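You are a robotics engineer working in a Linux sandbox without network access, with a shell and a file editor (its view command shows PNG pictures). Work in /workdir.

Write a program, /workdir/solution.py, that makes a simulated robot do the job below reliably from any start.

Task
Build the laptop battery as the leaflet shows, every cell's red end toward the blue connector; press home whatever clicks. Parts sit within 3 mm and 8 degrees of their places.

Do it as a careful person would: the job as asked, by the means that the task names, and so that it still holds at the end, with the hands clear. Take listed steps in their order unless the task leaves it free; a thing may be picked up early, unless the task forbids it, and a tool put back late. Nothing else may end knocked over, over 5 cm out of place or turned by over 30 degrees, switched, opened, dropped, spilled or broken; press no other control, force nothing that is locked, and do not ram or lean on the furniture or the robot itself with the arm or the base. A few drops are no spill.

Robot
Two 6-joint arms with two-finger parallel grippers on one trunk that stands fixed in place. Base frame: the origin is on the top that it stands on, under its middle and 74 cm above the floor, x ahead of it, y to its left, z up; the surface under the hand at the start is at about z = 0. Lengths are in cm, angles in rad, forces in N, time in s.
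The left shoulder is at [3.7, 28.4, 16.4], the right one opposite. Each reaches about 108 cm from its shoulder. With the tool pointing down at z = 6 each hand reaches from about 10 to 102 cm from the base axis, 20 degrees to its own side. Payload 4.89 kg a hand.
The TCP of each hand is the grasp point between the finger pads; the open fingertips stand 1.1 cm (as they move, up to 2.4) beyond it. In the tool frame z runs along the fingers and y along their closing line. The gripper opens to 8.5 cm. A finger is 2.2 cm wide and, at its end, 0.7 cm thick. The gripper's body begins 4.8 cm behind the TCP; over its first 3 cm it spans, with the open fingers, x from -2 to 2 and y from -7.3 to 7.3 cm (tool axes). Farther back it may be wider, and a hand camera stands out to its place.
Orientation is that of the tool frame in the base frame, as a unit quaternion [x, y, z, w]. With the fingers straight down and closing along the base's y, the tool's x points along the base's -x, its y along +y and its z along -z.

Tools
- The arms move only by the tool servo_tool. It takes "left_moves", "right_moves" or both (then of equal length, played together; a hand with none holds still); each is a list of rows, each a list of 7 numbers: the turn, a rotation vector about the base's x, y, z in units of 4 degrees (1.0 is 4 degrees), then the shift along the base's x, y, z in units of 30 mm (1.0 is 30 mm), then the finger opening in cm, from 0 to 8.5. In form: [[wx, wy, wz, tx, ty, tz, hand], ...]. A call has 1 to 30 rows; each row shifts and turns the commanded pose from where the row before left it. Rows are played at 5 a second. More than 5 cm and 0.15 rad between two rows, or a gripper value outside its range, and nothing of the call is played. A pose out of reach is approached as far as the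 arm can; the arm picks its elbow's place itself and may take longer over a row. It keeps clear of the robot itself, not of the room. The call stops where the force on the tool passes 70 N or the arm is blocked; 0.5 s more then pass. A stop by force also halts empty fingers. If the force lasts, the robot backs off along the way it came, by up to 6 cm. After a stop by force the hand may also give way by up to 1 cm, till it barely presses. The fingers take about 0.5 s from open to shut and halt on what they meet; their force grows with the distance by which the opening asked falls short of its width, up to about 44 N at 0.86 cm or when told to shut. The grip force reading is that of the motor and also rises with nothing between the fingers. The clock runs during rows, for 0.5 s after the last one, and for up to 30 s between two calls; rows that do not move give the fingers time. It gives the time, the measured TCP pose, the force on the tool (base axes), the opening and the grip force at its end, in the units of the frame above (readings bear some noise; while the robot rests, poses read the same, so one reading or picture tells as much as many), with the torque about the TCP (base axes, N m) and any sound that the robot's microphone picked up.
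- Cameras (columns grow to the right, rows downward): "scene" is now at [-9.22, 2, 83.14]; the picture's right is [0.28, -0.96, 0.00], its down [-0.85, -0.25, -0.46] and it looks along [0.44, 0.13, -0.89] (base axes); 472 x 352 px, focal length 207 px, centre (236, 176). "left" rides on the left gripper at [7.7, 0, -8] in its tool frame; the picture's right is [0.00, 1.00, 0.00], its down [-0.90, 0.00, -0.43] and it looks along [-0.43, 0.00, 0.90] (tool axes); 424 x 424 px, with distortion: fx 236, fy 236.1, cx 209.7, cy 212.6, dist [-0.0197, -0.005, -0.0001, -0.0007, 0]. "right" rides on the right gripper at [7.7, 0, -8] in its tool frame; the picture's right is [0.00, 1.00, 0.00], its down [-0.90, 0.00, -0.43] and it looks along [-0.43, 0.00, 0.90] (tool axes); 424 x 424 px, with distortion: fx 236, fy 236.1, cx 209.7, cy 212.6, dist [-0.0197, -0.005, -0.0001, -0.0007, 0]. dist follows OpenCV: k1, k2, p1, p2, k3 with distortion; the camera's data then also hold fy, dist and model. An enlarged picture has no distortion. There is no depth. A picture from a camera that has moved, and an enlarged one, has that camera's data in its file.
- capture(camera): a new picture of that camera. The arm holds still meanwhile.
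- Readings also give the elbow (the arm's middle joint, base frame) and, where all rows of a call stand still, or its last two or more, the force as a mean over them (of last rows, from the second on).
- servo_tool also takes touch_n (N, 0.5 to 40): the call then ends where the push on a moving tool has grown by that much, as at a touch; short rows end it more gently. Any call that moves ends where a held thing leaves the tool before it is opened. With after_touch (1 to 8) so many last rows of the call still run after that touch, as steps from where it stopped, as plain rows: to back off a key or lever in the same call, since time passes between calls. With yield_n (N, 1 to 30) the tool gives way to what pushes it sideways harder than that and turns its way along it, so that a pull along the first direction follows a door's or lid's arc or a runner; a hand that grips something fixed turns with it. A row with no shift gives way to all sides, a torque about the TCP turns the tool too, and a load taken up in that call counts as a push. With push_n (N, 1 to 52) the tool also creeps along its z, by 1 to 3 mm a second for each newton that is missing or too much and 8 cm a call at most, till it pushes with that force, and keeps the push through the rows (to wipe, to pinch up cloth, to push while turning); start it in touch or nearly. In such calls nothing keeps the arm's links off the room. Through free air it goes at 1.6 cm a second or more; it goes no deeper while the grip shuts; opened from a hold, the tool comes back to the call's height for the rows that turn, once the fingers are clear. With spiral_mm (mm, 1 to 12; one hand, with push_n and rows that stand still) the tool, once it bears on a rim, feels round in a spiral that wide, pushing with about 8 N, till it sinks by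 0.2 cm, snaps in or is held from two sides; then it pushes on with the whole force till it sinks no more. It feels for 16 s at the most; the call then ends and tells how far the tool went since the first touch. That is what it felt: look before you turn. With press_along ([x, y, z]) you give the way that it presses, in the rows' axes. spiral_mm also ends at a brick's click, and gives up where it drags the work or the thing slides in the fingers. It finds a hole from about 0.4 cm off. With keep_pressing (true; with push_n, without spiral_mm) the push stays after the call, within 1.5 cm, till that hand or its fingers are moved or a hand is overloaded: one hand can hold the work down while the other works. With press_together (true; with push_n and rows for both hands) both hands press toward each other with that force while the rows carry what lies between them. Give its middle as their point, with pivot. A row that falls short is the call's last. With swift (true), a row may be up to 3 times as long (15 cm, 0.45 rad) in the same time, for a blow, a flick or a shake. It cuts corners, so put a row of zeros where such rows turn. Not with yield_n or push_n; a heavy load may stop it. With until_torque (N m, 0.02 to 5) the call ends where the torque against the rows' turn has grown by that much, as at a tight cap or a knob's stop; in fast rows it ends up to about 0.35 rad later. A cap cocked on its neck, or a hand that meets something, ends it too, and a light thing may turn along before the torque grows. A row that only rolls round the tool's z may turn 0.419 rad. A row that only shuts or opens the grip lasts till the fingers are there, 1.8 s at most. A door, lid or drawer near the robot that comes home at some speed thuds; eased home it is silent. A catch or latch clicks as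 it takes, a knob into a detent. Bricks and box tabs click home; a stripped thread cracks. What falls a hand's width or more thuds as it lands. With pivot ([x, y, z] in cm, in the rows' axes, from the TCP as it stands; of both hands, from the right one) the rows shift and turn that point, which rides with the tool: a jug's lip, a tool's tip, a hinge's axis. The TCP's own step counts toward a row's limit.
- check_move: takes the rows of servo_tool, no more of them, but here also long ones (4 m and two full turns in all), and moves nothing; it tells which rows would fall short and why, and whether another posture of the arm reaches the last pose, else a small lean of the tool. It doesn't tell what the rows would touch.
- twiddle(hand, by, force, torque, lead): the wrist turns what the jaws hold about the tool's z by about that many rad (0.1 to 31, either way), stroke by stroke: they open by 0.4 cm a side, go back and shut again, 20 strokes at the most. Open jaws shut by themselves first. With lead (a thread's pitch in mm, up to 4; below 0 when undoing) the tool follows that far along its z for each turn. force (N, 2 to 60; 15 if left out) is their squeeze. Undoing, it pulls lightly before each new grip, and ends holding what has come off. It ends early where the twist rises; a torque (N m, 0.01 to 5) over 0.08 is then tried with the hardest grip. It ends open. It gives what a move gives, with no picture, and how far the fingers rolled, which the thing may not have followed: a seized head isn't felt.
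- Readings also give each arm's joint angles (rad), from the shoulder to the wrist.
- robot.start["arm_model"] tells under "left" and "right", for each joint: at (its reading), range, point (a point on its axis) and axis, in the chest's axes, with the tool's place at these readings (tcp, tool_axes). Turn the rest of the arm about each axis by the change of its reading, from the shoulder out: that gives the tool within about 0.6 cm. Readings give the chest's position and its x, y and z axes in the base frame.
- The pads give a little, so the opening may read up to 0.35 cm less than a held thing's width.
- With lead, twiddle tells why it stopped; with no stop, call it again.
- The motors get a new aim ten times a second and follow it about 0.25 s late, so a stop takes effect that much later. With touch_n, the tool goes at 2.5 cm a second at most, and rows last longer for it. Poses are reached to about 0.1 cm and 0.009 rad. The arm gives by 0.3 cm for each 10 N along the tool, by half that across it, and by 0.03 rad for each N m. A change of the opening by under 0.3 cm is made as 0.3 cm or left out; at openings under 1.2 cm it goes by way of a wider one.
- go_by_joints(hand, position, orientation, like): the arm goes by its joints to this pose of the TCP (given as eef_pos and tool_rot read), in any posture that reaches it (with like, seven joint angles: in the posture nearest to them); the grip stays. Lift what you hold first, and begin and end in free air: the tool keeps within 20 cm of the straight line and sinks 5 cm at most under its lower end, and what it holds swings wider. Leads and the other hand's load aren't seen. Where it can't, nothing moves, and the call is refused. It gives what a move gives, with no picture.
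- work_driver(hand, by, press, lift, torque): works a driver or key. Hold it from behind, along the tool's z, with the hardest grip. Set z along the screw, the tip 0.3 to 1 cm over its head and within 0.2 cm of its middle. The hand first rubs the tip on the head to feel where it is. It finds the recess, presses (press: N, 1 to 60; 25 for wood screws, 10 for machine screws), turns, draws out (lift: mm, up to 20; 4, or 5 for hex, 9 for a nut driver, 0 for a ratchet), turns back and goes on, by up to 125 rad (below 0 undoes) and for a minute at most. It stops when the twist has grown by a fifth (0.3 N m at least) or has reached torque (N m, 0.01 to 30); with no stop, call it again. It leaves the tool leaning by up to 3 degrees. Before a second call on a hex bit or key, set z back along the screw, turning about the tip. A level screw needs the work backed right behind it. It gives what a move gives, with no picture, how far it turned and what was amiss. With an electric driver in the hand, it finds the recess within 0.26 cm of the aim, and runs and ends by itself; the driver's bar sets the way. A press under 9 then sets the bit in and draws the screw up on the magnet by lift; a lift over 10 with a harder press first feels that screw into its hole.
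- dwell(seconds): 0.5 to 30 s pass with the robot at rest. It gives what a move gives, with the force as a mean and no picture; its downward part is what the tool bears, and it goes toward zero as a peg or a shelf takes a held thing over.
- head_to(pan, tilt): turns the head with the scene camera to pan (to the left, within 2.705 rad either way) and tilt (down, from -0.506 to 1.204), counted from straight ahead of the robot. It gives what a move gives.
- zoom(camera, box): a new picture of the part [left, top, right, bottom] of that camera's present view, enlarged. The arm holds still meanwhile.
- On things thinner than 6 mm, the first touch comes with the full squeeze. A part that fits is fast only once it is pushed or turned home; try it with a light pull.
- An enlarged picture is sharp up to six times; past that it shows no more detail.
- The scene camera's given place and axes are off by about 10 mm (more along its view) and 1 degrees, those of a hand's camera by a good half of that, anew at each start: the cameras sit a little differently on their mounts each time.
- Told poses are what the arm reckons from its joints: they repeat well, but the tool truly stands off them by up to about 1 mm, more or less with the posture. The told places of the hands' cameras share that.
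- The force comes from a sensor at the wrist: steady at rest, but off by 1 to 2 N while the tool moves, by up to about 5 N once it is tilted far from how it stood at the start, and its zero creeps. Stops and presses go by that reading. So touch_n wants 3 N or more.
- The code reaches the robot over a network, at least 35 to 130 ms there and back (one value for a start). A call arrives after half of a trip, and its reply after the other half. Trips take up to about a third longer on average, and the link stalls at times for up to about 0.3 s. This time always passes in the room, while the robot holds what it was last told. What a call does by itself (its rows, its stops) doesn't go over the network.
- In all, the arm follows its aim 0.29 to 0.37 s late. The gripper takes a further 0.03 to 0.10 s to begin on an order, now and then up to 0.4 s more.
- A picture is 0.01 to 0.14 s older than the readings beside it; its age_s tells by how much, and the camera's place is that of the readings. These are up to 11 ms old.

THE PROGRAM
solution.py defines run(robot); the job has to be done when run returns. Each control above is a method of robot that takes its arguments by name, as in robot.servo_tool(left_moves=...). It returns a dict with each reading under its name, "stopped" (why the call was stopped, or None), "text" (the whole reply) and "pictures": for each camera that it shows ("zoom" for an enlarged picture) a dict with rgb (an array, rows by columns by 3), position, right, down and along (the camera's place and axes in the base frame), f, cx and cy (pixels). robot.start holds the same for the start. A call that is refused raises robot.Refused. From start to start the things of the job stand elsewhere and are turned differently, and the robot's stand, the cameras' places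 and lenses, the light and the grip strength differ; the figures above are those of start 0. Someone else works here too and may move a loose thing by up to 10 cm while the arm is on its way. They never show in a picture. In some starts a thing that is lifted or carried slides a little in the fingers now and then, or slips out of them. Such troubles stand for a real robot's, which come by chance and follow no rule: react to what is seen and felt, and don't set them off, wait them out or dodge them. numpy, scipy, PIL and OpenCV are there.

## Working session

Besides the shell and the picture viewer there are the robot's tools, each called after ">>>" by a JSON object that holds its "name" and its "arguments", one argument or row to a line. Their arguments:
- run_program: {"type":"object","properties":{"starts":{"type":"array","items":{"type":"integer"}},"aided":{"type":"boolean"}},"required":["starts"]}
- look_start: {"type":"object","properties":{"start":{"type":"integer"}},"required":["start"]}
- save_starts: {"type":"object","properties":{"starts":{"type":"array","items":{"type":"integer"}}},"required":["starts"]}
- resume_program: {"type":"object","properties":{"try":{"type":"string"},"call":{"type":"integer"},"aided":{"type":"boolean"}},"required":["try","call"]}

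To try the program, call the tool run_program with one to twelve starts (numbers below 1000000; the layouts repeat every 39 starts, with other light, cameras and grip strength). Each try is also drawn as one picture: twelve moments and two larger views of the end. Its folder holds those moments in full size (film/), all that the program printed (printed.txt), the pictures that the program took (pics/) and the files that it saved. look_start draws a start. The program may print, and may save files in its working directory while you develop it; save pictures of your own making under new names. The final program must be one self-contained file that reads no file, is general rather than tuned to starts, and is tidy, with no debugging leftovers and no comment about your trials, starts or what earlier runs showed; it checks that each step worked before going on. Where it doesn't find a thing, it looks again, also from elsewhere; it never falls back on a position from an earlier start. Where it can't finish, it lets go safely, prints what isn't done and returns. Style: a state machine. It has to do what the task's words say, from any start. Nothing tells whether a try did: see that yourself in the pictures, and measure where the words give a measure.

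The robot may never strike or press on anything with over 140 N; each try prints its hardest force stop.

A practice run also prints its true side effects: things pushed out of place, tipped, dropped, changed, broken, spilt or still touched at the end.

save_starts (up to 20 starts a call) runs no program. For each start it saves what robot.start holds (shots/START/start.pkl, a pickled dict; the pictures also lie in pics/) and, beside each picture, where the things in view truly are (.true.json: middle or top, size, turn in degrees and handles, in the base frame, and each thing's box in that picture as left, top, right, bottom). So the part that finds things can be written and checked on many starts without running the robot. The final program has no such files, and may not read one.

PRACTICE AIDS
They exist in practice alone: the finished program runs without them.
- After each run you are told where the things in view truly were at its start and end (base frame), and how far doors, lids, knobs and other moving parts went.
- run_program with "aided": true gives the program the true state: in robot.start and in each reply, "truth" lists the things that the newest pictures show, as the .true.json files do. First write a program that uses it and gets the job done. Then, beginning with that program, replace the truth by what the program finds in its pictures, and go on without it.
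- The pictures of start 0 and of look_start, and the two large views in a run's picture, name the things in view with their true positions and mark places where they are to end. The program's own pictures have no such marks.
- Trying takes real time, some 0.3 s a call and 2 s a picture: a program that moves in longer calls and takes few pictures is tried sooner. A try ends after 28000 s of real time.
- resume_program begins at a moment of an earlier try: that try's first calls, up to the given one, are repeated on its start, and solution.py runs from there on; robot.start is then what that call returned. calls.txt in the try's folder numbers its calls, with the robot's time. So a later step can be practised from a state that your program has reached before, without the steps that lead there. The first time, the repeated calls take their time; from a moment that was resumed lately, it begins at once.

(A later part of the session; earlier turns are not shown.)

```bash
cd /workdir && ls && wc -l src/* dev/* && cat build.sh && cat src/a_geom.py src/b_arm.py
```

```text
build.sh
dev
pics
runs
shots
solution.py
src
start0
   123 src/a_geom.py
   260 src/b_arm.py
   194 src/c_vision.py
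   122 src/d_shell.py
   423 src/e_parts.py
   109 src/f_bench.py
   483 src/g_task.py
    51 dev/base.py
    53 dev/base2.py
    37 dev/calib0.py
    41 dev/calib1.py
    26 dev/dims.py
    15 dev/e1.py
    52 dev/e10.py
    26 dev/e11.py
    32 dev/e2.py
    16 dev/e3.py
    28 dev/e4.py
    20 dev/e5.py
    21 dev/e6.py
    22 dev/e7.py
     8 dev/e8.py
    18 dev/e9.py
    22 dev/log.py
    42 dev/meas.py
    21 dev/off.py
    11 dev/recal.py
    19 dev/sheet.py
   118 dev/trace.py
     8 dev/x_goon.py
    58 dev/x_reach.py
    60 dev/x_survey.py
  2539 total
#!/bin/bash
cd /workdir
if [ "$1" = final ]; then cat src/*.py > solution.py; else
( cat src/*.py dev/log.py; echo "STATES='survey calibrate take_stock search choose examine pick set_aside insert press check recover leave'.split()+[s for s in ('straighten','inspect','put_back','rest') if hasattr(Assembly,s)]"; cat dev/trace.py; for f in "$@"; do cat $f; done ) > solution.py; fi
python3 -c "import ast;ast.parse(open('/workdir/solution.py').read())" && (python3 -m pyflakes solution.py 2>/dev/null | head)
"""Builds the laptop battery of the leaflet.  Lengths are in cm, forces in N, angles in degrees unless said."""
import cv2
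import numpy as np
from scipy.ndimage import map_coordinates
from scipy.optimize import least_squares
from scipy.spatial import ConvexHull
from scipy.spatial.transform import Rotation

# ---------------------------------------------------------------- geometry

X, Y, UP = np.eye(3)
DOWN = np.diag([-1.0, 1.0, -1.0])


def vec(*values):
    return np.array(values, float)


def unit(v):
    return v / np.linalg.norm(v)


def turn(axis, degrees):
    return Rotation.from_rotvec(unit(np.asarray(axis, float)) * np.radians(degrees)).as_matrix()


def rotvec(matrix):
    return Rotation.from_matrix(matrix).as_rotvec()


def angle_between(a, b):
    return np.degrees(np.arccos(np.clip(unit(a) @ unit(b), -1, 1)))


def bearing(v):
    return np.degrees(np.arctan2(v[1], v[0]))


def level(v):
    return unit(vec(v[0], v[1], 0))


def wrap(degrees, period=360):
    return (degrees + period / 2) % period - period / 2


def axes(x, z):
    """Right-handed axes with z as given and x as near to the given one as can be."""
    z = unit(np.asarray(z, float))
    y = unit(np.cross(z, x))
    return np.column_stack([np.cross(y, z), y, z])


class Pose:
    """A place and three axes."""

    def __init__(self, p, R=np.eye(3)):
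        self.p, self.R = np.array(p, float), np.array(R, float)

    def __call__(self, points):
        return np.asarray(points, float) @ self.R.T + self.p

    def __matmul__(self, other):
        return Pose(self(other.p), self.R @ other.R)

    def local(self, points):
        return (np.asarray(points, float) - self.p) @ self.R

    def inverse(self):
        return Pose(-self.p @ self.R, self.R.T)

    def shifted(self, by):
        return Pose(self.p + by, self.R)

    def raised(self, by):
        return self.shifted(UP * by)

    def turned(self, rotation, about):
        return Pose(about + rotation @ (self.p - about), rotation @ self.R)

    def degrees_from(self, other):
        return np.degrees(np.linalg.norm(rotvec(self.R @ other.R.T)))

    def cm_from(self, other):
        return np.linalg.norm(self.p - other.p)


class Solid:
    """A box, or a cylinder along its own x, that the arms keep clear of."""

    def __init__(self, pose, size, cylinder=False):
        self.pose, self.half, self.cylinder = pose, np.asarray(size, float) / 2, cylinder

    def distance(self, points):
        q = np.abs(self.pose.local(np.atleast_2d(points)))
        if self.cylinder:
            q = np.column_stack([q[:, 0], np.hypot(q[:, 1], q[:, 2])]) - self.half[:2]
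        else:
            q = q - self.half
        return np.linalg.norm(np.maximum(q, 0), axis=1) + np.minimum(q.max(axis=1), 0)


def corners(size, middle=(0, 0, 0)):
    signs = np.array([[i, j, k] for i in (-1, 1) for j in (-1, 1) for k in (-1, 1)])
    return signs * np.asarray(size) / 2 + middle


def bevelled(size, bevel):
    return np.vstack([corners(size - 2 * bevel * (1 - axis)) for axis in np.eye(3)])


def ring(middle, radius, a, b, count=24):
    t = np.linspace(0, 2 * np.pi, count, endpoint=False)[:, None]
    return np.asarray(middle) + radius * (np.cos(t) * a + np.sin(t) * b)


def skin(xs, ys, zs, step):
    """Points all over the faces of the box that spans these ranges."""
    ticks = [np.linspace(lo, hi, int(np.ceil(abs(hi - lo) / step)) + 1) for lo, hi in (xs, ys, zs)]
    grid = np.stack(np.meshgrid(*ticks, indexing="ij"), axis=-1)
    outside = np.ones(grid.shape[:3], bool)
    outside[1:-1, 1:-1, 1:-1] = False
    return grid[outside]


# ---------------------------------------------------------------- the arms

class Trouble(Exception):
    """A step did not work out; the state machine decides what comes next."""


class Dropped(Trouble):
    """The held part left the fingers."""


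CAMERA = Pose((7.7, 0, -8), turn(Y, -25.5) @ turn(UP, 90))
OPEN = 8.5
PAD_HALF = 1.1
UPPER_ARM, FOREARM, WRIST_LINK, WRIST_TO_TCP, WRIST_OFFSET = 42.5, 39.2, 10.0, 24.2, 13.35
ROLL_RANGE = 171
TRAVEL_HEIGHT = 9.5
PALM = np.vstack([skin((-2, 2), (-6.5, 6.5), (-7.8, -5.2), 1.0), skin((-3.8, 3.8), (-4.3, 4.3), (-14, -7.8), 1.5),
                  skin((4, 9.6), (-2.6, 2.6), (-11.5, -7.3), 1.0), skin((-5.6, -3.8), (-2.6, 2.6), (-12, -7.4), 1.0)])


def fingertip(opening):
    """How far the fingertips stand beyond the TCP."""
    return np.sqrt(32.66 - (opening / 2 - 0.53) ** 2) - 3.32


def hand_points(opening):
    tip, face = fingertip(opening), opening / 2
    finger = np.vstack([skin((-PAD_HALF, PAD_HALF), (face, face + 0.68), (tip - 3.7, tip), 0.35),
                        skin((-0.75, 0.75), (face + 0.68, face + 1.35), (tip - 3.2, tip - 0.6), 0.5),
                        skin((-1.4, 1.4), (face + 0.3, face + 2.2), (tip - 4.8, tip - 3.2), 0.8),
                        skin((-1.9, 1.9), (face + 0.3, face + 3.2), (tip - 7, tip - 4.8), 1.0)])
    return np.vstack([finger, finger * (1, -1, 1), PALM])


class Arm:
    """One arm with its gripper and its camera."""

    def __init__(self, robot, name):
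        self.robot, self.name = robot, name
        self.side = 1 if name == "left" else -1
        self.base = np.add(robot.start["chest position"], robot.start["arm_model"][name]["point"][0])
        self.lens = robot.start["pictures"][name]
        self.mount, self.white, self.calibrated = Pose((0, 0, 0)), None, False
        self.bias = np.zeros(3)
        self.snaps = 0
        self.board_height = None
        self.station = None
        self.read(robot.start)
        self.align(self.lens)
        self.aim, self.opening = self.pose, OPEN

    # readings

    def read(self, reply):
        rotation = Rotation.from_quat(reply[self.name + "_tool_rot"]).as_matrix()
        self.pose = Pose(reply[self.name + "_eef_pos"] + self.bias, rotation)
        self.width = reply[self.name + "_gripper_width"]
        self.force = np.array(reply[self.name + "_wrist_force"])
        self.snaps += any("snap" in line or "click" in line for line in reply["text"].splitlines() if line.startswith("heard"))

    def align(self, picture):
        """Brings the pose readings into the frame that the pictures are told in."""
        change = picture["position"] - self.pose(CAMERA.p)
        self.bias = self.bias + change
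        self.pose = self.pose.shifted(change)
        return change

    # kinematics

    def wrist(self, p, z):
        """The wrist's middle, the way that the arm points, and the way from the forearm's end to the wrist."""
        middle = p - WRIST_TO_TCP * z
        out = (middle - self.base)[:2]
        pan = np.arctan2(out[1], out[0]) + self.side * np.arcsin(min(1, WRIST_OFFSET / np.linalg.norm(out)))
        ahead = vec(np.cos(pan), np.sin(pan), 0)
        return middle, ahead, unit(np.cross(z, np.cross(UP, ahead)))

    def roll(self, pose):
        z, x = pose.R[:, 2], -pose.R[:, 0]
        link = self.wrist(pose.p, z)[2]
        return np.degrees(np.arctan2(np.cross(x, link) @ z, link @ x))

    def posed(self, p, z, roll):
        return Pose(p, axes(-turn(-z, roll) @ self.wrist(p, z)[2], z))

    def links(self, pose):
        """Middles of balls of 5 cm radius that fill the wrist and the forearm; None if the pose is beyond reach."""
        z = pose.R[:, 2]
        middle, ahead, link = self.wrist(pose.p, z)
        joint = middle - WRIST_LINK * link
        out, up = (joint - self.base) @ ahead, joint[2] - self.base[2]
        span = np.hypot(out, up)
        if not 12 < span < UPPER_ARM + FOREARM - 0.7 or np.linalg.norm((middle - self.base)[:2]) < 22:
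            return None
        lift = np.arctan2(up, out) + np.arccos((span ** 2 + UPPER_ARM ** 2 - FOREARM ** 2) / (2 * span * UPPER_ARM))
        elbow = self.base + UPPER_ARM * (np.cos(lift) * ahead + np.sin(lift) * UP)
        chain = [pose.p - 16 * z, middle, middle - 4 * z, middle + 3 * link, joint - 4 * link, joint,
                 self.base + out * ahead + up * UP, elbow]
        return np.vstack([np.linspace(a, b, 4) for a, b in zip(chain, chain[1:])])

    def clearance(self, pose, opening, solids, load=None):
        """The least distance from the hand, its load and the arm to the solids; negative if the pose won't do."""
        balls = self.links(pose)
        if balls is None or abs(self.roll(pose)) > ROLL_RANGE:
            return -9.0
        hand = hand_points(opening)
        points = pose(hand if load is None else np.vstack([hand, load]))
        least = 9.0
        for solid in solids:
            least = min(least, solid.distance(balls).min() - 5)
            if solid.distance(pose.p)[0] < 20:
                least = min(least, solid.distance(points).min())
        return least

    def sweep(self, a, b, step=4.0, swing=7.5):
        """Poses from a to b, with the wrist rolling the way that its range allows."""
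        roll_a, roll_b = self.roll(a), self.roll(b)
        count = int(np.ceil(max(a.cm_from(b) / step, a.degrees_from(b) / swing, 1e-6)))
        plain = a.degrees_from(b) < 20 and abs(roll_b - roll_a) < 180
        spin = rotvec(b.R @ a.R.T)
        while True:
            poses = []
            for t in np.arange(1, count + 1) / count:
                p = a.p + (b.p - a.p) * t
                if plain:
                    poses.append(Pose(p, Rotation.from_rotvec(spin * t).as_matrix() @ a.R))
                else:
                    z = unit(a.R[:, 2] * (1 - t) + b.R[:, 2] * t)
                    poses.append(self.posed(p, z, roll_a + (roll_b - roll_a) * t))
            widest = max(p.degrees_from(q) for p, q in zip([a] + poses, poses))
            if widest <= swing + 0.3:
                return poses
            count = int(np.ceil(count * widest / swing))

    def trail(self, start, stops, **pace):
        return [p for a, b in zip([start] + stops, stops) for p in self.sweep(a, b, **pace)]

    def rows(self, poses, opening):
        return [[float(v) for v in (*np.degrees(rotvec(b.R @ a.R.T)) / 4, *(b.p - a.p) / 3, opening)]
                for a, b in zip([self.aim] + poses, poses)]

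    # planning

    def reaches(self, stops):
        """Asks the robot whether it can pass through these poses."""
        for step in (12, 20, 40):
            poses = self.trail(self.aim, stops, step=step, swing=3 * step)
            if len(poses) <= 30:
                break
        try:
            reply = self.robot.check_move(**{self.name + "_moves": self.rows(poses[:30], self.opening)})
        except self.robot.Refused:
            return False
        return "every row is in reach" in reply["text"]

    def route(self, goal, solids, opening=None, load=None, then=()):
        """Stops on a free way to goal, from where the arm can also go on through the poses of then; or None."""
        opening = self.opening if opening is None else opening
        start = self.aim
        margin = min(1.0, self.clearance(goal, opening, solids, load), self.clearance(start, opening, solids, load)) - 0.05
        height = max(TRAVEL_HEIGHT, min(start.p[2], goal.p[2]))
        risen, over = (pose.raised(max(0, height - pose.p[2])) for pose in (start, goal))
        middle = self.posed(vec(31, (start.p[1] + goal.p[1]) / 2, max(height, 18)), -UP, (self.roll(start) + self.roll(goal)) / 2)
        backed = [pose.shifted(vec(min(0, 36 - pose.p[0]), 0, 3)) for pose in (risen, over)]
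        ways = [[goal], [risen, over, goal], [risen, middle, over, goal], [risen, *backed, over, goal],
                [risen, middle, goal], [middle, goal]]
        refusals = 0
        for stops in ways:
            stops = [b for a, b in zip([start] + stops, stops) if a.cm_from(b) > 0.01 or a.degrees_from(b) > 0.1] or [goal]
            poses = self.trail(start, stops, step=2.5, swing=12)
            room = (self.clearance(p, opening, solids, load) - self.berth(p, start, goal, margin) for p in poses)
            if refusals < 2 and all(r >= 0 for r in room):
                if self.reaches(stops + list(then)):
                    return stops
                refusals += 1
        return None

    @staticmethod
    def berth(pose, start, goal, at_ends):
        """The room to leave round the arm: more in mid-way, where it is fast and cuts corners."""
        away = min(np.linalg.norm((pose.p - end.p)[:2]) for end in (start, goal))
        return min(1.4, at_ends + 0.2 * away)

    # moving

    def play(self, poses, **options):
        """Runs through the poses, one to a row; True if a touch ended it."""
        for first in range(0, len(poses), 30):
            batch = poses[first:first + 30]
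            reply = self.robot.servo_tool(**{self.name + "_moves": self.rows(batch, self.opening)}, **options)
            self.read(reply)
            self.station = None
            stopped = reply["stopped"]
            self.aim = self.pose if stopped else batch[-1]
            if not stopped:
                continue
            if "as much as was asked" in stopped:
                return True
            if "left the tool" in stopped:
                raise Dropped("the part slipped out of the fingers")
            raise Trouble("the %s arm was stopped: %s" % (self.name, stopped))
        return False

    def move(self, *stops, opening=None, step=4.0):
        """Goes through free air to the last stop and makes sure that it got there."""
        if opening is not None:
            self.opening = opening
        goal = stops[-1]
        self.play(self.trail(self.aim, list(stops), step=step) + [goal])
        for _ in range(3):
            if self.pose.cm_from(goal) < 0.14 and self.pose.degrees_from(goal) < 0.7:
                return
            if self.pose.cm_from(goal) > 4:
                break
            self.play([goal] * 2)
            if self.pose.cm_from(goal) >= 0.14 or self.pose.degrees_from(goal) >= 0.7:
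                self.aim = self.pose
                self.play(self.sweep(self.aim, goal, step=1.0) + [goal])
        self.aim = self.pose
        if self.pose.cm_from(goal) > 0.3 or self.pose.degrees_from(goal) > 1.5:
            raise Trouble("the %s arm fell short" % self.name)

    def feel(self, goal, force=4.0, step=0.12, fast_for=0.0):
        """Creeps straight to goal, the first stretch briskly; True if it met something on the way."""
        way = goal.p - self.aim.p
        fast_for = min(fast_for, np.linalg.norm(way) - 0.05)
        poses, start = [], self.aim
        if fast_for > 0:
            start = Pose(self.aim.p + unit(way) * fast_for, goal.R)
            poses = self.sweep(self.aim, start, step=0.45)
        return self.play(poses + self.sweep(start, goal, step=step) + [goal], touch_n=force)

    def push(self, most):
        """Presses straight down, ever harder, till a catch snaps or the force is reached; True if one snapped."""
        snaps = self.snaps
        for _ in range(12):
            if self.snaps > snaps or self.force[2] > most - 2:
                break
            self.play([self.aim.raised(-min(0.25, 0.03 * (most - self.force[2])))])
        return self.snaps > snaps

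    def grip(self, opening):
        self.opening = opening
        self.play([self.aim] * 2)
        return self.width

    def snap(self, target=None, field=None):
        """A picture, enlarged round target so that it spans field cm there."""
        box = [0.0, 0.0, 424.0, 424.0]
        if target is not None:
            x, y, depth = (self.pose @ CAMERA @ self.mount).local(target)
            f = self.lens["f"]
            half = np.clip(f * field / 2 / depth, 35.5, 211)
            middle = np.clip(vec(self.lens["cx"] + f * x / depth, self.lens["cy"] + f * y / depth), half, 424 - half)
            box = [float(v) for v in (*(middle - half), *(middle + half))]
        picture = self.robot.zoom(camera=self.name, box=box)["pictures"]["zoom"]
        self.aim = self.aim.shifted(self.align(picture))
        return View(picture, self)
```

```bash
cd /workdir && cat src/c_vision.py src/d_shell.py
```

```text
# ---------------------------------------------------------------- pictures

HUES = {"red": (3, 20, 0.40), "green": (140, 42, 0.27), "gold": (43, 13, 0.48), "blue": (218, 20, 0.42),
        "orange": (24, 9, 0.60)}


def ramp(values, middle, width):
    return np.clip((values - middle) / width + 0.5, 0, 1)


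class View:
    """One picture with its camera."""

    def __init__(self, picture, arm):
        self.arm = arm
        self.told = Pose(picture["position"], np.column_stack([picture[k] for k in ("right", "down", "along")]))
        self.f, self.centre = picture["f"], vec(picture["cx"], picture["cy"])
        rgb = cv2.GaussianBlur(picture["rgb"].astype(np.float32) / 255, (0, 0), 0.7)
        if arm.white is None:
            arm.white = self.colour_cast(rgb)
        self.rgb = rgb / arm.white
        self.grey = self.rgb.mean(axis=2)
        self.hue, self.saturation, self.value = cv2.split(cv2.cvtColor(self.rgb, cv2.COLOR_RGB2HSV))
        self.maps, self.blind = {}, np.zeros(self.grey.shape, np.float32)
        self.hide_fingers(arm.pose, arm.width)

    @staticmethod
    def colour_cast(rgb):
        """The colour of the pale things that fill most of a wide view."""
        pixels = rgb.reshape(-1, 3)
        top = pixels.max(axis=1)
        pale = pixels[(top > np.median(top) * 0.7) & (top < 0.98) & (pixels.min(axis=1) > 0.68 * top)]
        cast = np.mean(pale / pale.mean(axis=1, keepdims=True), axis=0) if len(pale) else np.ones(3)
        return cast.astype(np.float32)

    @property
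    def camera(self):
        return self.told @ self.arm.mount

    def project(self, points):
        q = self.camera.local(points)
        return self.centre + self.f * q[..., :2] / np.maximum(q[..., 2:], 0.1)

    def scale(self, point):
        """Pixels to the cm at a point."""
        return self.f / max(self.camera.local(point)[2], 0.1)

    def rays(self, pixels):
        q = (np.asarray(pixels, float) - self.centre) / self.f
        return np.concatenate([q, np.ones_like(q[..., :1])], axis=-1) @ self.camera.R.T

    def at_height(self, pixels, z):
        rays, origin = self.rays(pixels), self.camera.p
        return origin + rays * ((z - origin[2]) / np.minimum(rays[..., 2:], -0.05))

    def inside(self, pixels, margin=0):
        return np.all((pixels >= margin) & (pixels <= np.array(self.grey.shape[::-1]) - 1 - margin), axis=-1)

    def sample(self, image, pixels):
        return map_coordinates(image, [pixels[..., 1], pixels[..., 0]], order=1, mode="nearest")

    def tint(self, name):
        """How much each pixel has the named colour, from 0 to 1."""
        if name not in self.maps:
            if name == "cell":
                self.maps[name] = np.minimum(1, cv2.morphologyEx(self.tint("green") + self.tint("red"), cv2.MORPH_CLOSE, np.ones((5, 5))))
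            elif name == "bright":
                self.maps[name] = np.log(np.maximum(self.rgb.min(axis=2), 0.03)) * 2.2
            elif name == "dark":
                self.maps[name] = -np.minimum(self.value / np.percentile(self.value, 85), 1) * 1.8
            else:
                hue, spread, least = HUES[name]
                self.maps[name] = (ramp(spread - np.abs(wrap(self.hue - hue)), 0, 8) * ramp(self.saturation, least, 0.2)
                                   * ramp(self.value, 0.1, 0.08)).astype(np.float32)
        return self.maps[name]

    def hide(self, points):
        """Marks the pixels that a convex body covers as telling nothing of what is behind it."""
        if self.camera.local(points)[:, 2].min() > 0.5:
            cv2.fillConvexPoly(self.blind, cv2.convexHull(self.project(points).round().astype(np.int32)), 1)

    def hide_fingers(self, tool, opening):
        tip, face = fingertip(opening), opening / 2
        for side in (-1, 1):
            for size, middle in (((2.3, 0.75, 3.8), (0, face + 0.33, tip - 1.85)), ((1.6, 0.9, 3.2), (0, face + 1, tip - 2.1)),
                                 ((3.2, 3.2, 4.5), (0, face + 1.7, tip - 5.5))):
                self.hide(tool(corners(size, middle) * (1, side, 1)))

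    def against_ground(self, z):
        """Each pixel's brightness over that of its surroundings on the level z."""
        cm = self.scale(self.at_height(vec(212, 212), z))
        small = cv2.resize(np.clip(self.grey * 200, 1, 255).astype(np.uint8), None, fx=2 / cm, fy=2 / cm, interpolation=cv2.INTER_AREA)
        return self.grey * 200 / cv2.resize(cv2.medianBlur(small, 15), self.grey.shape[::-1])

    def blobs(self, mask, z):
        """The patches of a mask as (middle, area, outline), laid on the level z."""
        count, labels, stats, middles = cv2.connectedComponentsWithStats((mask & (self.blind < 0.5)).astype(np.uint8))
        found = []
        for index in range(1, count):
            if stats[index, cv2.CC_STAT_AREA] >= 4:
                middle, across, down = self.at_height(middles[index] + [[0, 0], [1, 0], [0, 1]], z)
                area = stats[index, cv2.CC_STAT_AREA] * np.linalg.norm(np.cross(across - middle, down - middle))
                hull = cv2.convexHull(np.argwhere(labels == index)[:, ::-1].astype(np.int32))[:, 0]
                found.append((middle, area, self.at_height(hull, z)))
        return found

    def edges(self, points, pose, tint, sign, reach):
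        """Spots on the outline of a convex body, their outward normals, and where the picture has its edge."""
        pixels = self.project(pose(points))
        order = ConvexHull(pixels, qhull_options="QJ").vertices
        nexts = np.roll(order, -1)
        sides = pixels[nexts] - pixels[order]
        lengths = np.maximum(np.linalg.norm(sides, axis=1), 1e-9)
        counts = np.round(lengths / max(5, lengths.sum() / 110)).astype(int)
        counts = np.maximum(counts, (5 if len(order) <= 6 else 1) * (lengths > 2))
        index = np.repeat(np.arange(len(order)), counts)
        share = np.concatenate([np.linspace(0, 1, n + 2)[1:-1] for n in counts])[:, None]
        spots = points[order[index]] * (1 - share) + points[nexts[index]] * share
        normals = sides[index][:, ::-1] * (1, -1) / lengths[index][:, None]
        pixels = self.project(pose(spots))
        shown = self.inside(pixels, 4) & (self.sample(self.blind, pixels) < 0.5)
        spots, normals, pixels = spots[shown], normals[shown], pixels[shown]
        if not len(spots):
            return spots, normals, pixels, np.zeros(0, bool)
        span = max(2.0, reach * self.scale(pose.p))
        band = int(np.clip(span / 2, 4, 8))
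        offsets = np.arange(-int(2 * span) - band, int(2 * span) + band + 1) / 2
        sums = np.cumsum(self.sample(self.tint(tint), pixels[:, None] + offsets[:, None] * normals[:, None]), axis=1)
        steps = (2 * sums[:, band:-band] - sums[:, :-2 * band] - sums[:, 2 * band:]) / band
        steps = sign * steps if sign else np.abs(steps)
        offsets = offsets[band:-band] + 0.25
        best = np.argmax(steps * (1 - 0.35 * (offsets / span) ** 2), axis=1)
        peak = steps[np.arange(len(best)), best]
        near = np.abs(offsets - offsets[best][:, None]) <= band / 2
        weights = np.maximum(steps - 0.6 * peak[:, None], 0) * near + 1e-9 * near
        shift = (weights * offsets).sum(axis=1) / weights.sum(axis=1)
        return spots, normals, pixels + shift[:, None] * normals, peak > 0.25


LEVEL = vec(0.5, 0.5, 0.02, 0.1, 0.1, 10)


def fit(kind, start, views, spread, frame=np.eye(3), reach=0.5):
    """Moves a model till its outline lies on the edges in the views; gives the pose and the share of the outline found.

    spread tells how far the pose may be from start: in cm along, and in degrees about, the axes of frame.
    """
    spread = np.concatenate([spread[:3], np.radians(spread[3:])])
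    delta, support = np.zeros(6), 0.0

    def moved(d):
        return Pose(start.p + frame @ d[:3], Rotation.from_rotvec(frame @ d[3:]).as_matrix() @ start.R)

    for span in (reach, reach, reach / 2, max(reach / 4, 0.08), 0.07):
        pose = moved(delta)
        matches = [(view, *view.edges(points, pose, tint, sign, span))
                   for view in views for points, tint, sign in kind.outlines(view, pose)]
        matches = [m for m in matches if len(m[1])]
        if not matches:
            return start, 0.0
        found = np.concatenate([m[4] for m in matches])
        grain = np.concatenate([np.full(len(m[1]), np.hypot(0.012, 0.5 / m[0].scale(pose.p))) for m in matches])

        def misses(d):
            at = moved(d)
            return np.concatenate([((view.project(at(spots)) - edge) * normals).sum(axis=1) / view.scale(pose.p)
                                   for view, spots, normals, edge, _ in matches])

        for _ in range(4):
            miss = misses(delta)
            slopes = np.column_stack([(misses(delta + 1e-4 * e) - miss) / 1e-4 for e in np.eye(6)])
            weight = found / (1 + (miss / np.maximum(span / 3, grain)) ** 2) / (8 * grain ** 2)
            normal = slopes.T @ (slopes * weight[:, None]) + np.diag(spread ** -2.0)
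            delta = delta - np.linalg.solve(normal, slopes.T @ (weight * miss) + delta / spread ** 2)
        support = np.sum(found * np.exp(-(misses(delta) / (0.03 + 2 * grain)) ** 2)) / max(len(found), 12)
    return moved(delta), support


def triangulate(view_a, pixels_a, view_b, pixels_b):
    """Where the rays through matched pixels meet, and by how much they miss each other."""
    a, b = view_a.rays(pixels_a), view_b.rays(pixels_b)
    gap = view_b.camera.p - view_a.camera.p
    across = np.cross(a, b)
    square = (across ** 2).sum(axis=1)
    along = (np.cross(gap, b) * across).sum(axis=1) / square
    return view_a.camera.p + a * along[:, None], np.abs(across @ gap) / np.sqrt(square)


def rectangle(outline):
    """Middle, length, width and heading of the smallest rectangle round a level outline."""
    (x, y), (a, b), heading = cv2.minAreaRect(outline[:, :2].astype(np.float32))
    return vec(x, y, outline[0, 2]), max(a, b), min(a, b), heading if a >= b else heading + 90


# ---------------------------------------------------------------- the lower shell
# Its frame: the origin is under its middle, on the board; x runs toward the connector, y toward the
# protection board's channel, z up.

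SHELL_SIZE = vec(24.18, 5.6, 1.0)
FLOOR = 0.2
MIDDLE_RIB = -0.25
ROWS = (0.85, -1.35)
SLOTS = (-11.175, -4.315, 2.545, 9.405)
BAYS = (-7.745, -0.885, 5.975)
PEGS = (-5.705, 1.155, 8.015)
CROSSES = np.array([(bay + 2.64, row, FLOOR) for bay in BAYS for row in ROWS])
BOARD_SIZE, BOARD_MIDDLE = vec(68, 27, 1.0), vec(0, 0.5, -0.5)


def flat_pose(p, yaw):
    return Pose(p, turn(UP, yaw))


def find_crosses(view, z, guess=None):
    """The shell's rough pose from the red plus signs on its floor, and the pixel of each one that shows whole."""
    marks = []
    for middle, area, _ in view.blobs(view.tint("red") > 0.3, z):
        if 0.06 < area < 0.6:
            marks.append(middle)
    marks, best, most = np.array(marks), None, 3.0
    for a in marks:
        for b in marks:
            if abs(np.linalg.norm(b - a) - (BAYS[1] - BAYS[0])) > 0.45:
                continue
            rotation = turn(UP, bearing(b - a))
            for cross in CROSSES[:4]:
                pose = Pose(a - rotation @ cross, rotation)
                hits = np.linalg.norm(pose(CROSSES)[:, None] - marks, axis=2).min(axis=1) < 0.4
                blank_end = view.project(pose([(u, v, 0.5) for u in (-10.2, -10.7, -11.2) for v in ROWS]))
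                merit = hits.sum() - np.median(view.sample(view.value, blank_end))
                likely = hits.sum() > 4 if guess is None else pose.cm_from(guess) < 3.3 and pose.degrees_from(guess) < 15
                if likely and merit > most:
                    best, most = pose, merit
    if best is None:
        return None, {}
    redness = np.maximum(view.rgb[..., 0] - view.rgb[..., 1] - 0.04, 0)
    rows, columns = np.indices(redness.shape)
    found = {}
    for index, cross in enumerate(best(CROSSES)):
        mark = marks[np.argmin(np.linalg.norm(marks - cross, axis=1))]
        pixel, radius = view.project(mark), 0.6 * view.scale(mark)
        if np.linalg.norm(mark - cross) < 0.4 and view.inside(pixel, radius):
            weights = redness * (np.hypot(columns - pixel[0], rows - pixel[1]) < radius)
            weights = np.minimum(weights, 0.6 * weights.max())
            pixel = vec((weights * columns).sum(), (weights * rows).sum()) / weights.sum()
            arms = view.at_height(pixel, mark[2]) + 0.26 * np.array([best.R[:, 0], -best.R[:, 0], best.R[:, 1], -best.R[:, 1]])
            if view.sample(weights, view.project(arms)).min() > 0.6 * weights.max():
                found[index] = pixel
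    return best, found


def solve_mount(arm, sightings, shell):
    """Finds how the camera really sits on the hand, and the shell's pose, from the crosses in several views."""
    def unpack(q):
        return (Pose(q[:3], Rotation.from_rotvec(q[3:6]).as_matrix()),
                Pose(shell.p + q[6:9], turn(UP, q[9]) @ shell.R))

    def misses(q):
        arm.mount, pose = unpack(q)
        seen = [(view.project(pose(CROSSES[i])) - pixel) / view.scale(pose(CROSSES[i]))
                for view, crosses in sightings for i, pixel in crosses.items()]
        return np.concatenate([np.ravel(seen), 0.02 * q[:3], 1.2 * q[3:6]])

    result = least_squares(misses, np.zeros(10), loss="soft_l1", f_scale=0.03, x_scale="jac")
    error = np.sqrt(np.mean(misses(result.x)[:-6] ** 2))
    return unpack(result.x)[1], error


LEAFLET_SIZE, LEAFLET_LEAN = vec(42, 31, 0.6), 60


def leaflet_pose(foot, yaw, lean=LEAFLET_LEAN):
    """The leaflet's frame: the origin in the middle of its lower edge, x along that edge, y up the sheet."""
    return Pose(foot, turn(UP, yaw) @ turn(X, lean))


def find_leaflet(view_a, view_b, guess):
    """The leaflet's pose, from the print on it as seen from two places; None if too little of it shows."""
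    per_cm = 6
    xs, ys = np.meshgrid(np.arange(-34, 34, 1 / per_cm), np.arange(-3, 30, 1 / per_cm))
    sheet = guess(np.dstack([xs, ys, 0 * xs]))
    images, usable = [], np.ones(xs.shape, bool)
    for view in (view_a, view_b):
        pixels = view.project(sheet)
        usable &= view.inside(pixels, 6) & (view.sample(cv2.dilate(view.blind, np.ones((15, 15))), pixels) < 0.5)
        grey = view.sample(view.grey, pixels)
        images.append(np.clip(128 + 200 * (grey / (cv2.GaussianBlur(grey, (0, 0), 12) + 0.02) - 1), 0, 255).astype(np.uint8))
    first = cv2.goodFeaturesToTrack(images[0], 500, 0.01, 5, mask=usable.astype(np.uint8))
    if first is None:
        return None
    second = cv2.calcOpticalFlowPyrLK(images[0], images[1], first, None, winSize=(15, 15), maxLevel=2)[0]
    pixels = [view.project(guess(np.column_stack([spots[:, 0] / per_cm + (-34, -3), np.zeros(len(spots))])))
              for view, spots in ((view_a, first), (view_b, second))]
    points, gaps = triangulate(view_a, pixels[0], view_b, pixels[1])
    points = points[(gaps < 0.2) & (points[:, 2] > guess.p[2] + 1.5) & (np.abs(guess.local(points)[:, 2]) < 8)]
    if len(points) < 30:
        return None
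    local = guess.local(points)
    terms = np.column_stack([np.ones(len(local)), local[:, 0], local[:, 1]])
    plane = vec(np.median(local[:, 2]), 0, 0)
    for softness in (1.0, 0.3, 0.1):
        plane = least_squares(lambda q: terms @ q - local[:, 2], plane, loss="cauchy", f_scale=softness).x
    on = points[np.abs(terms @ plane - local[:, 2]) < 0.3]
    if len(on) < 30:
        return None
    normal = guess.R @ unit(vec(-plane[1], -plane[2], 1))
    rotation = axes(np.cross(UP, normal), normal)
    middle = on.mean(axis=0)
    leaflet = Pose(middle + rotation[:, 1] * (guess.p[2] - middle[2]) / rotation[2, 1], rotation)
    xs, ys = np.meshgrid(np.arange(-32, 32, 0.2), np.arange(5, 7, 0.2))
    row = np.maximum(*(view.sample(view.grey, view.project(leaflet(np.dstack([xs, ys, 0 * xs])))) for view in (view_a, view_b)))
    drawn = np.mean(row < 0.7 * np.percentile(row, 80), axis=0)
    cover = [drawn[np.abs(xs[0] - x) < 19.8].sum() - drawn[np.abs(np.abs(xs[0] - x) - 21.3) < 1.5].sum() for x in xs[0]]
    return leaflet.shifted(rotation[:, 0] * xs[0][np.array(cover) > max(cover) - 0.5].mean())
```

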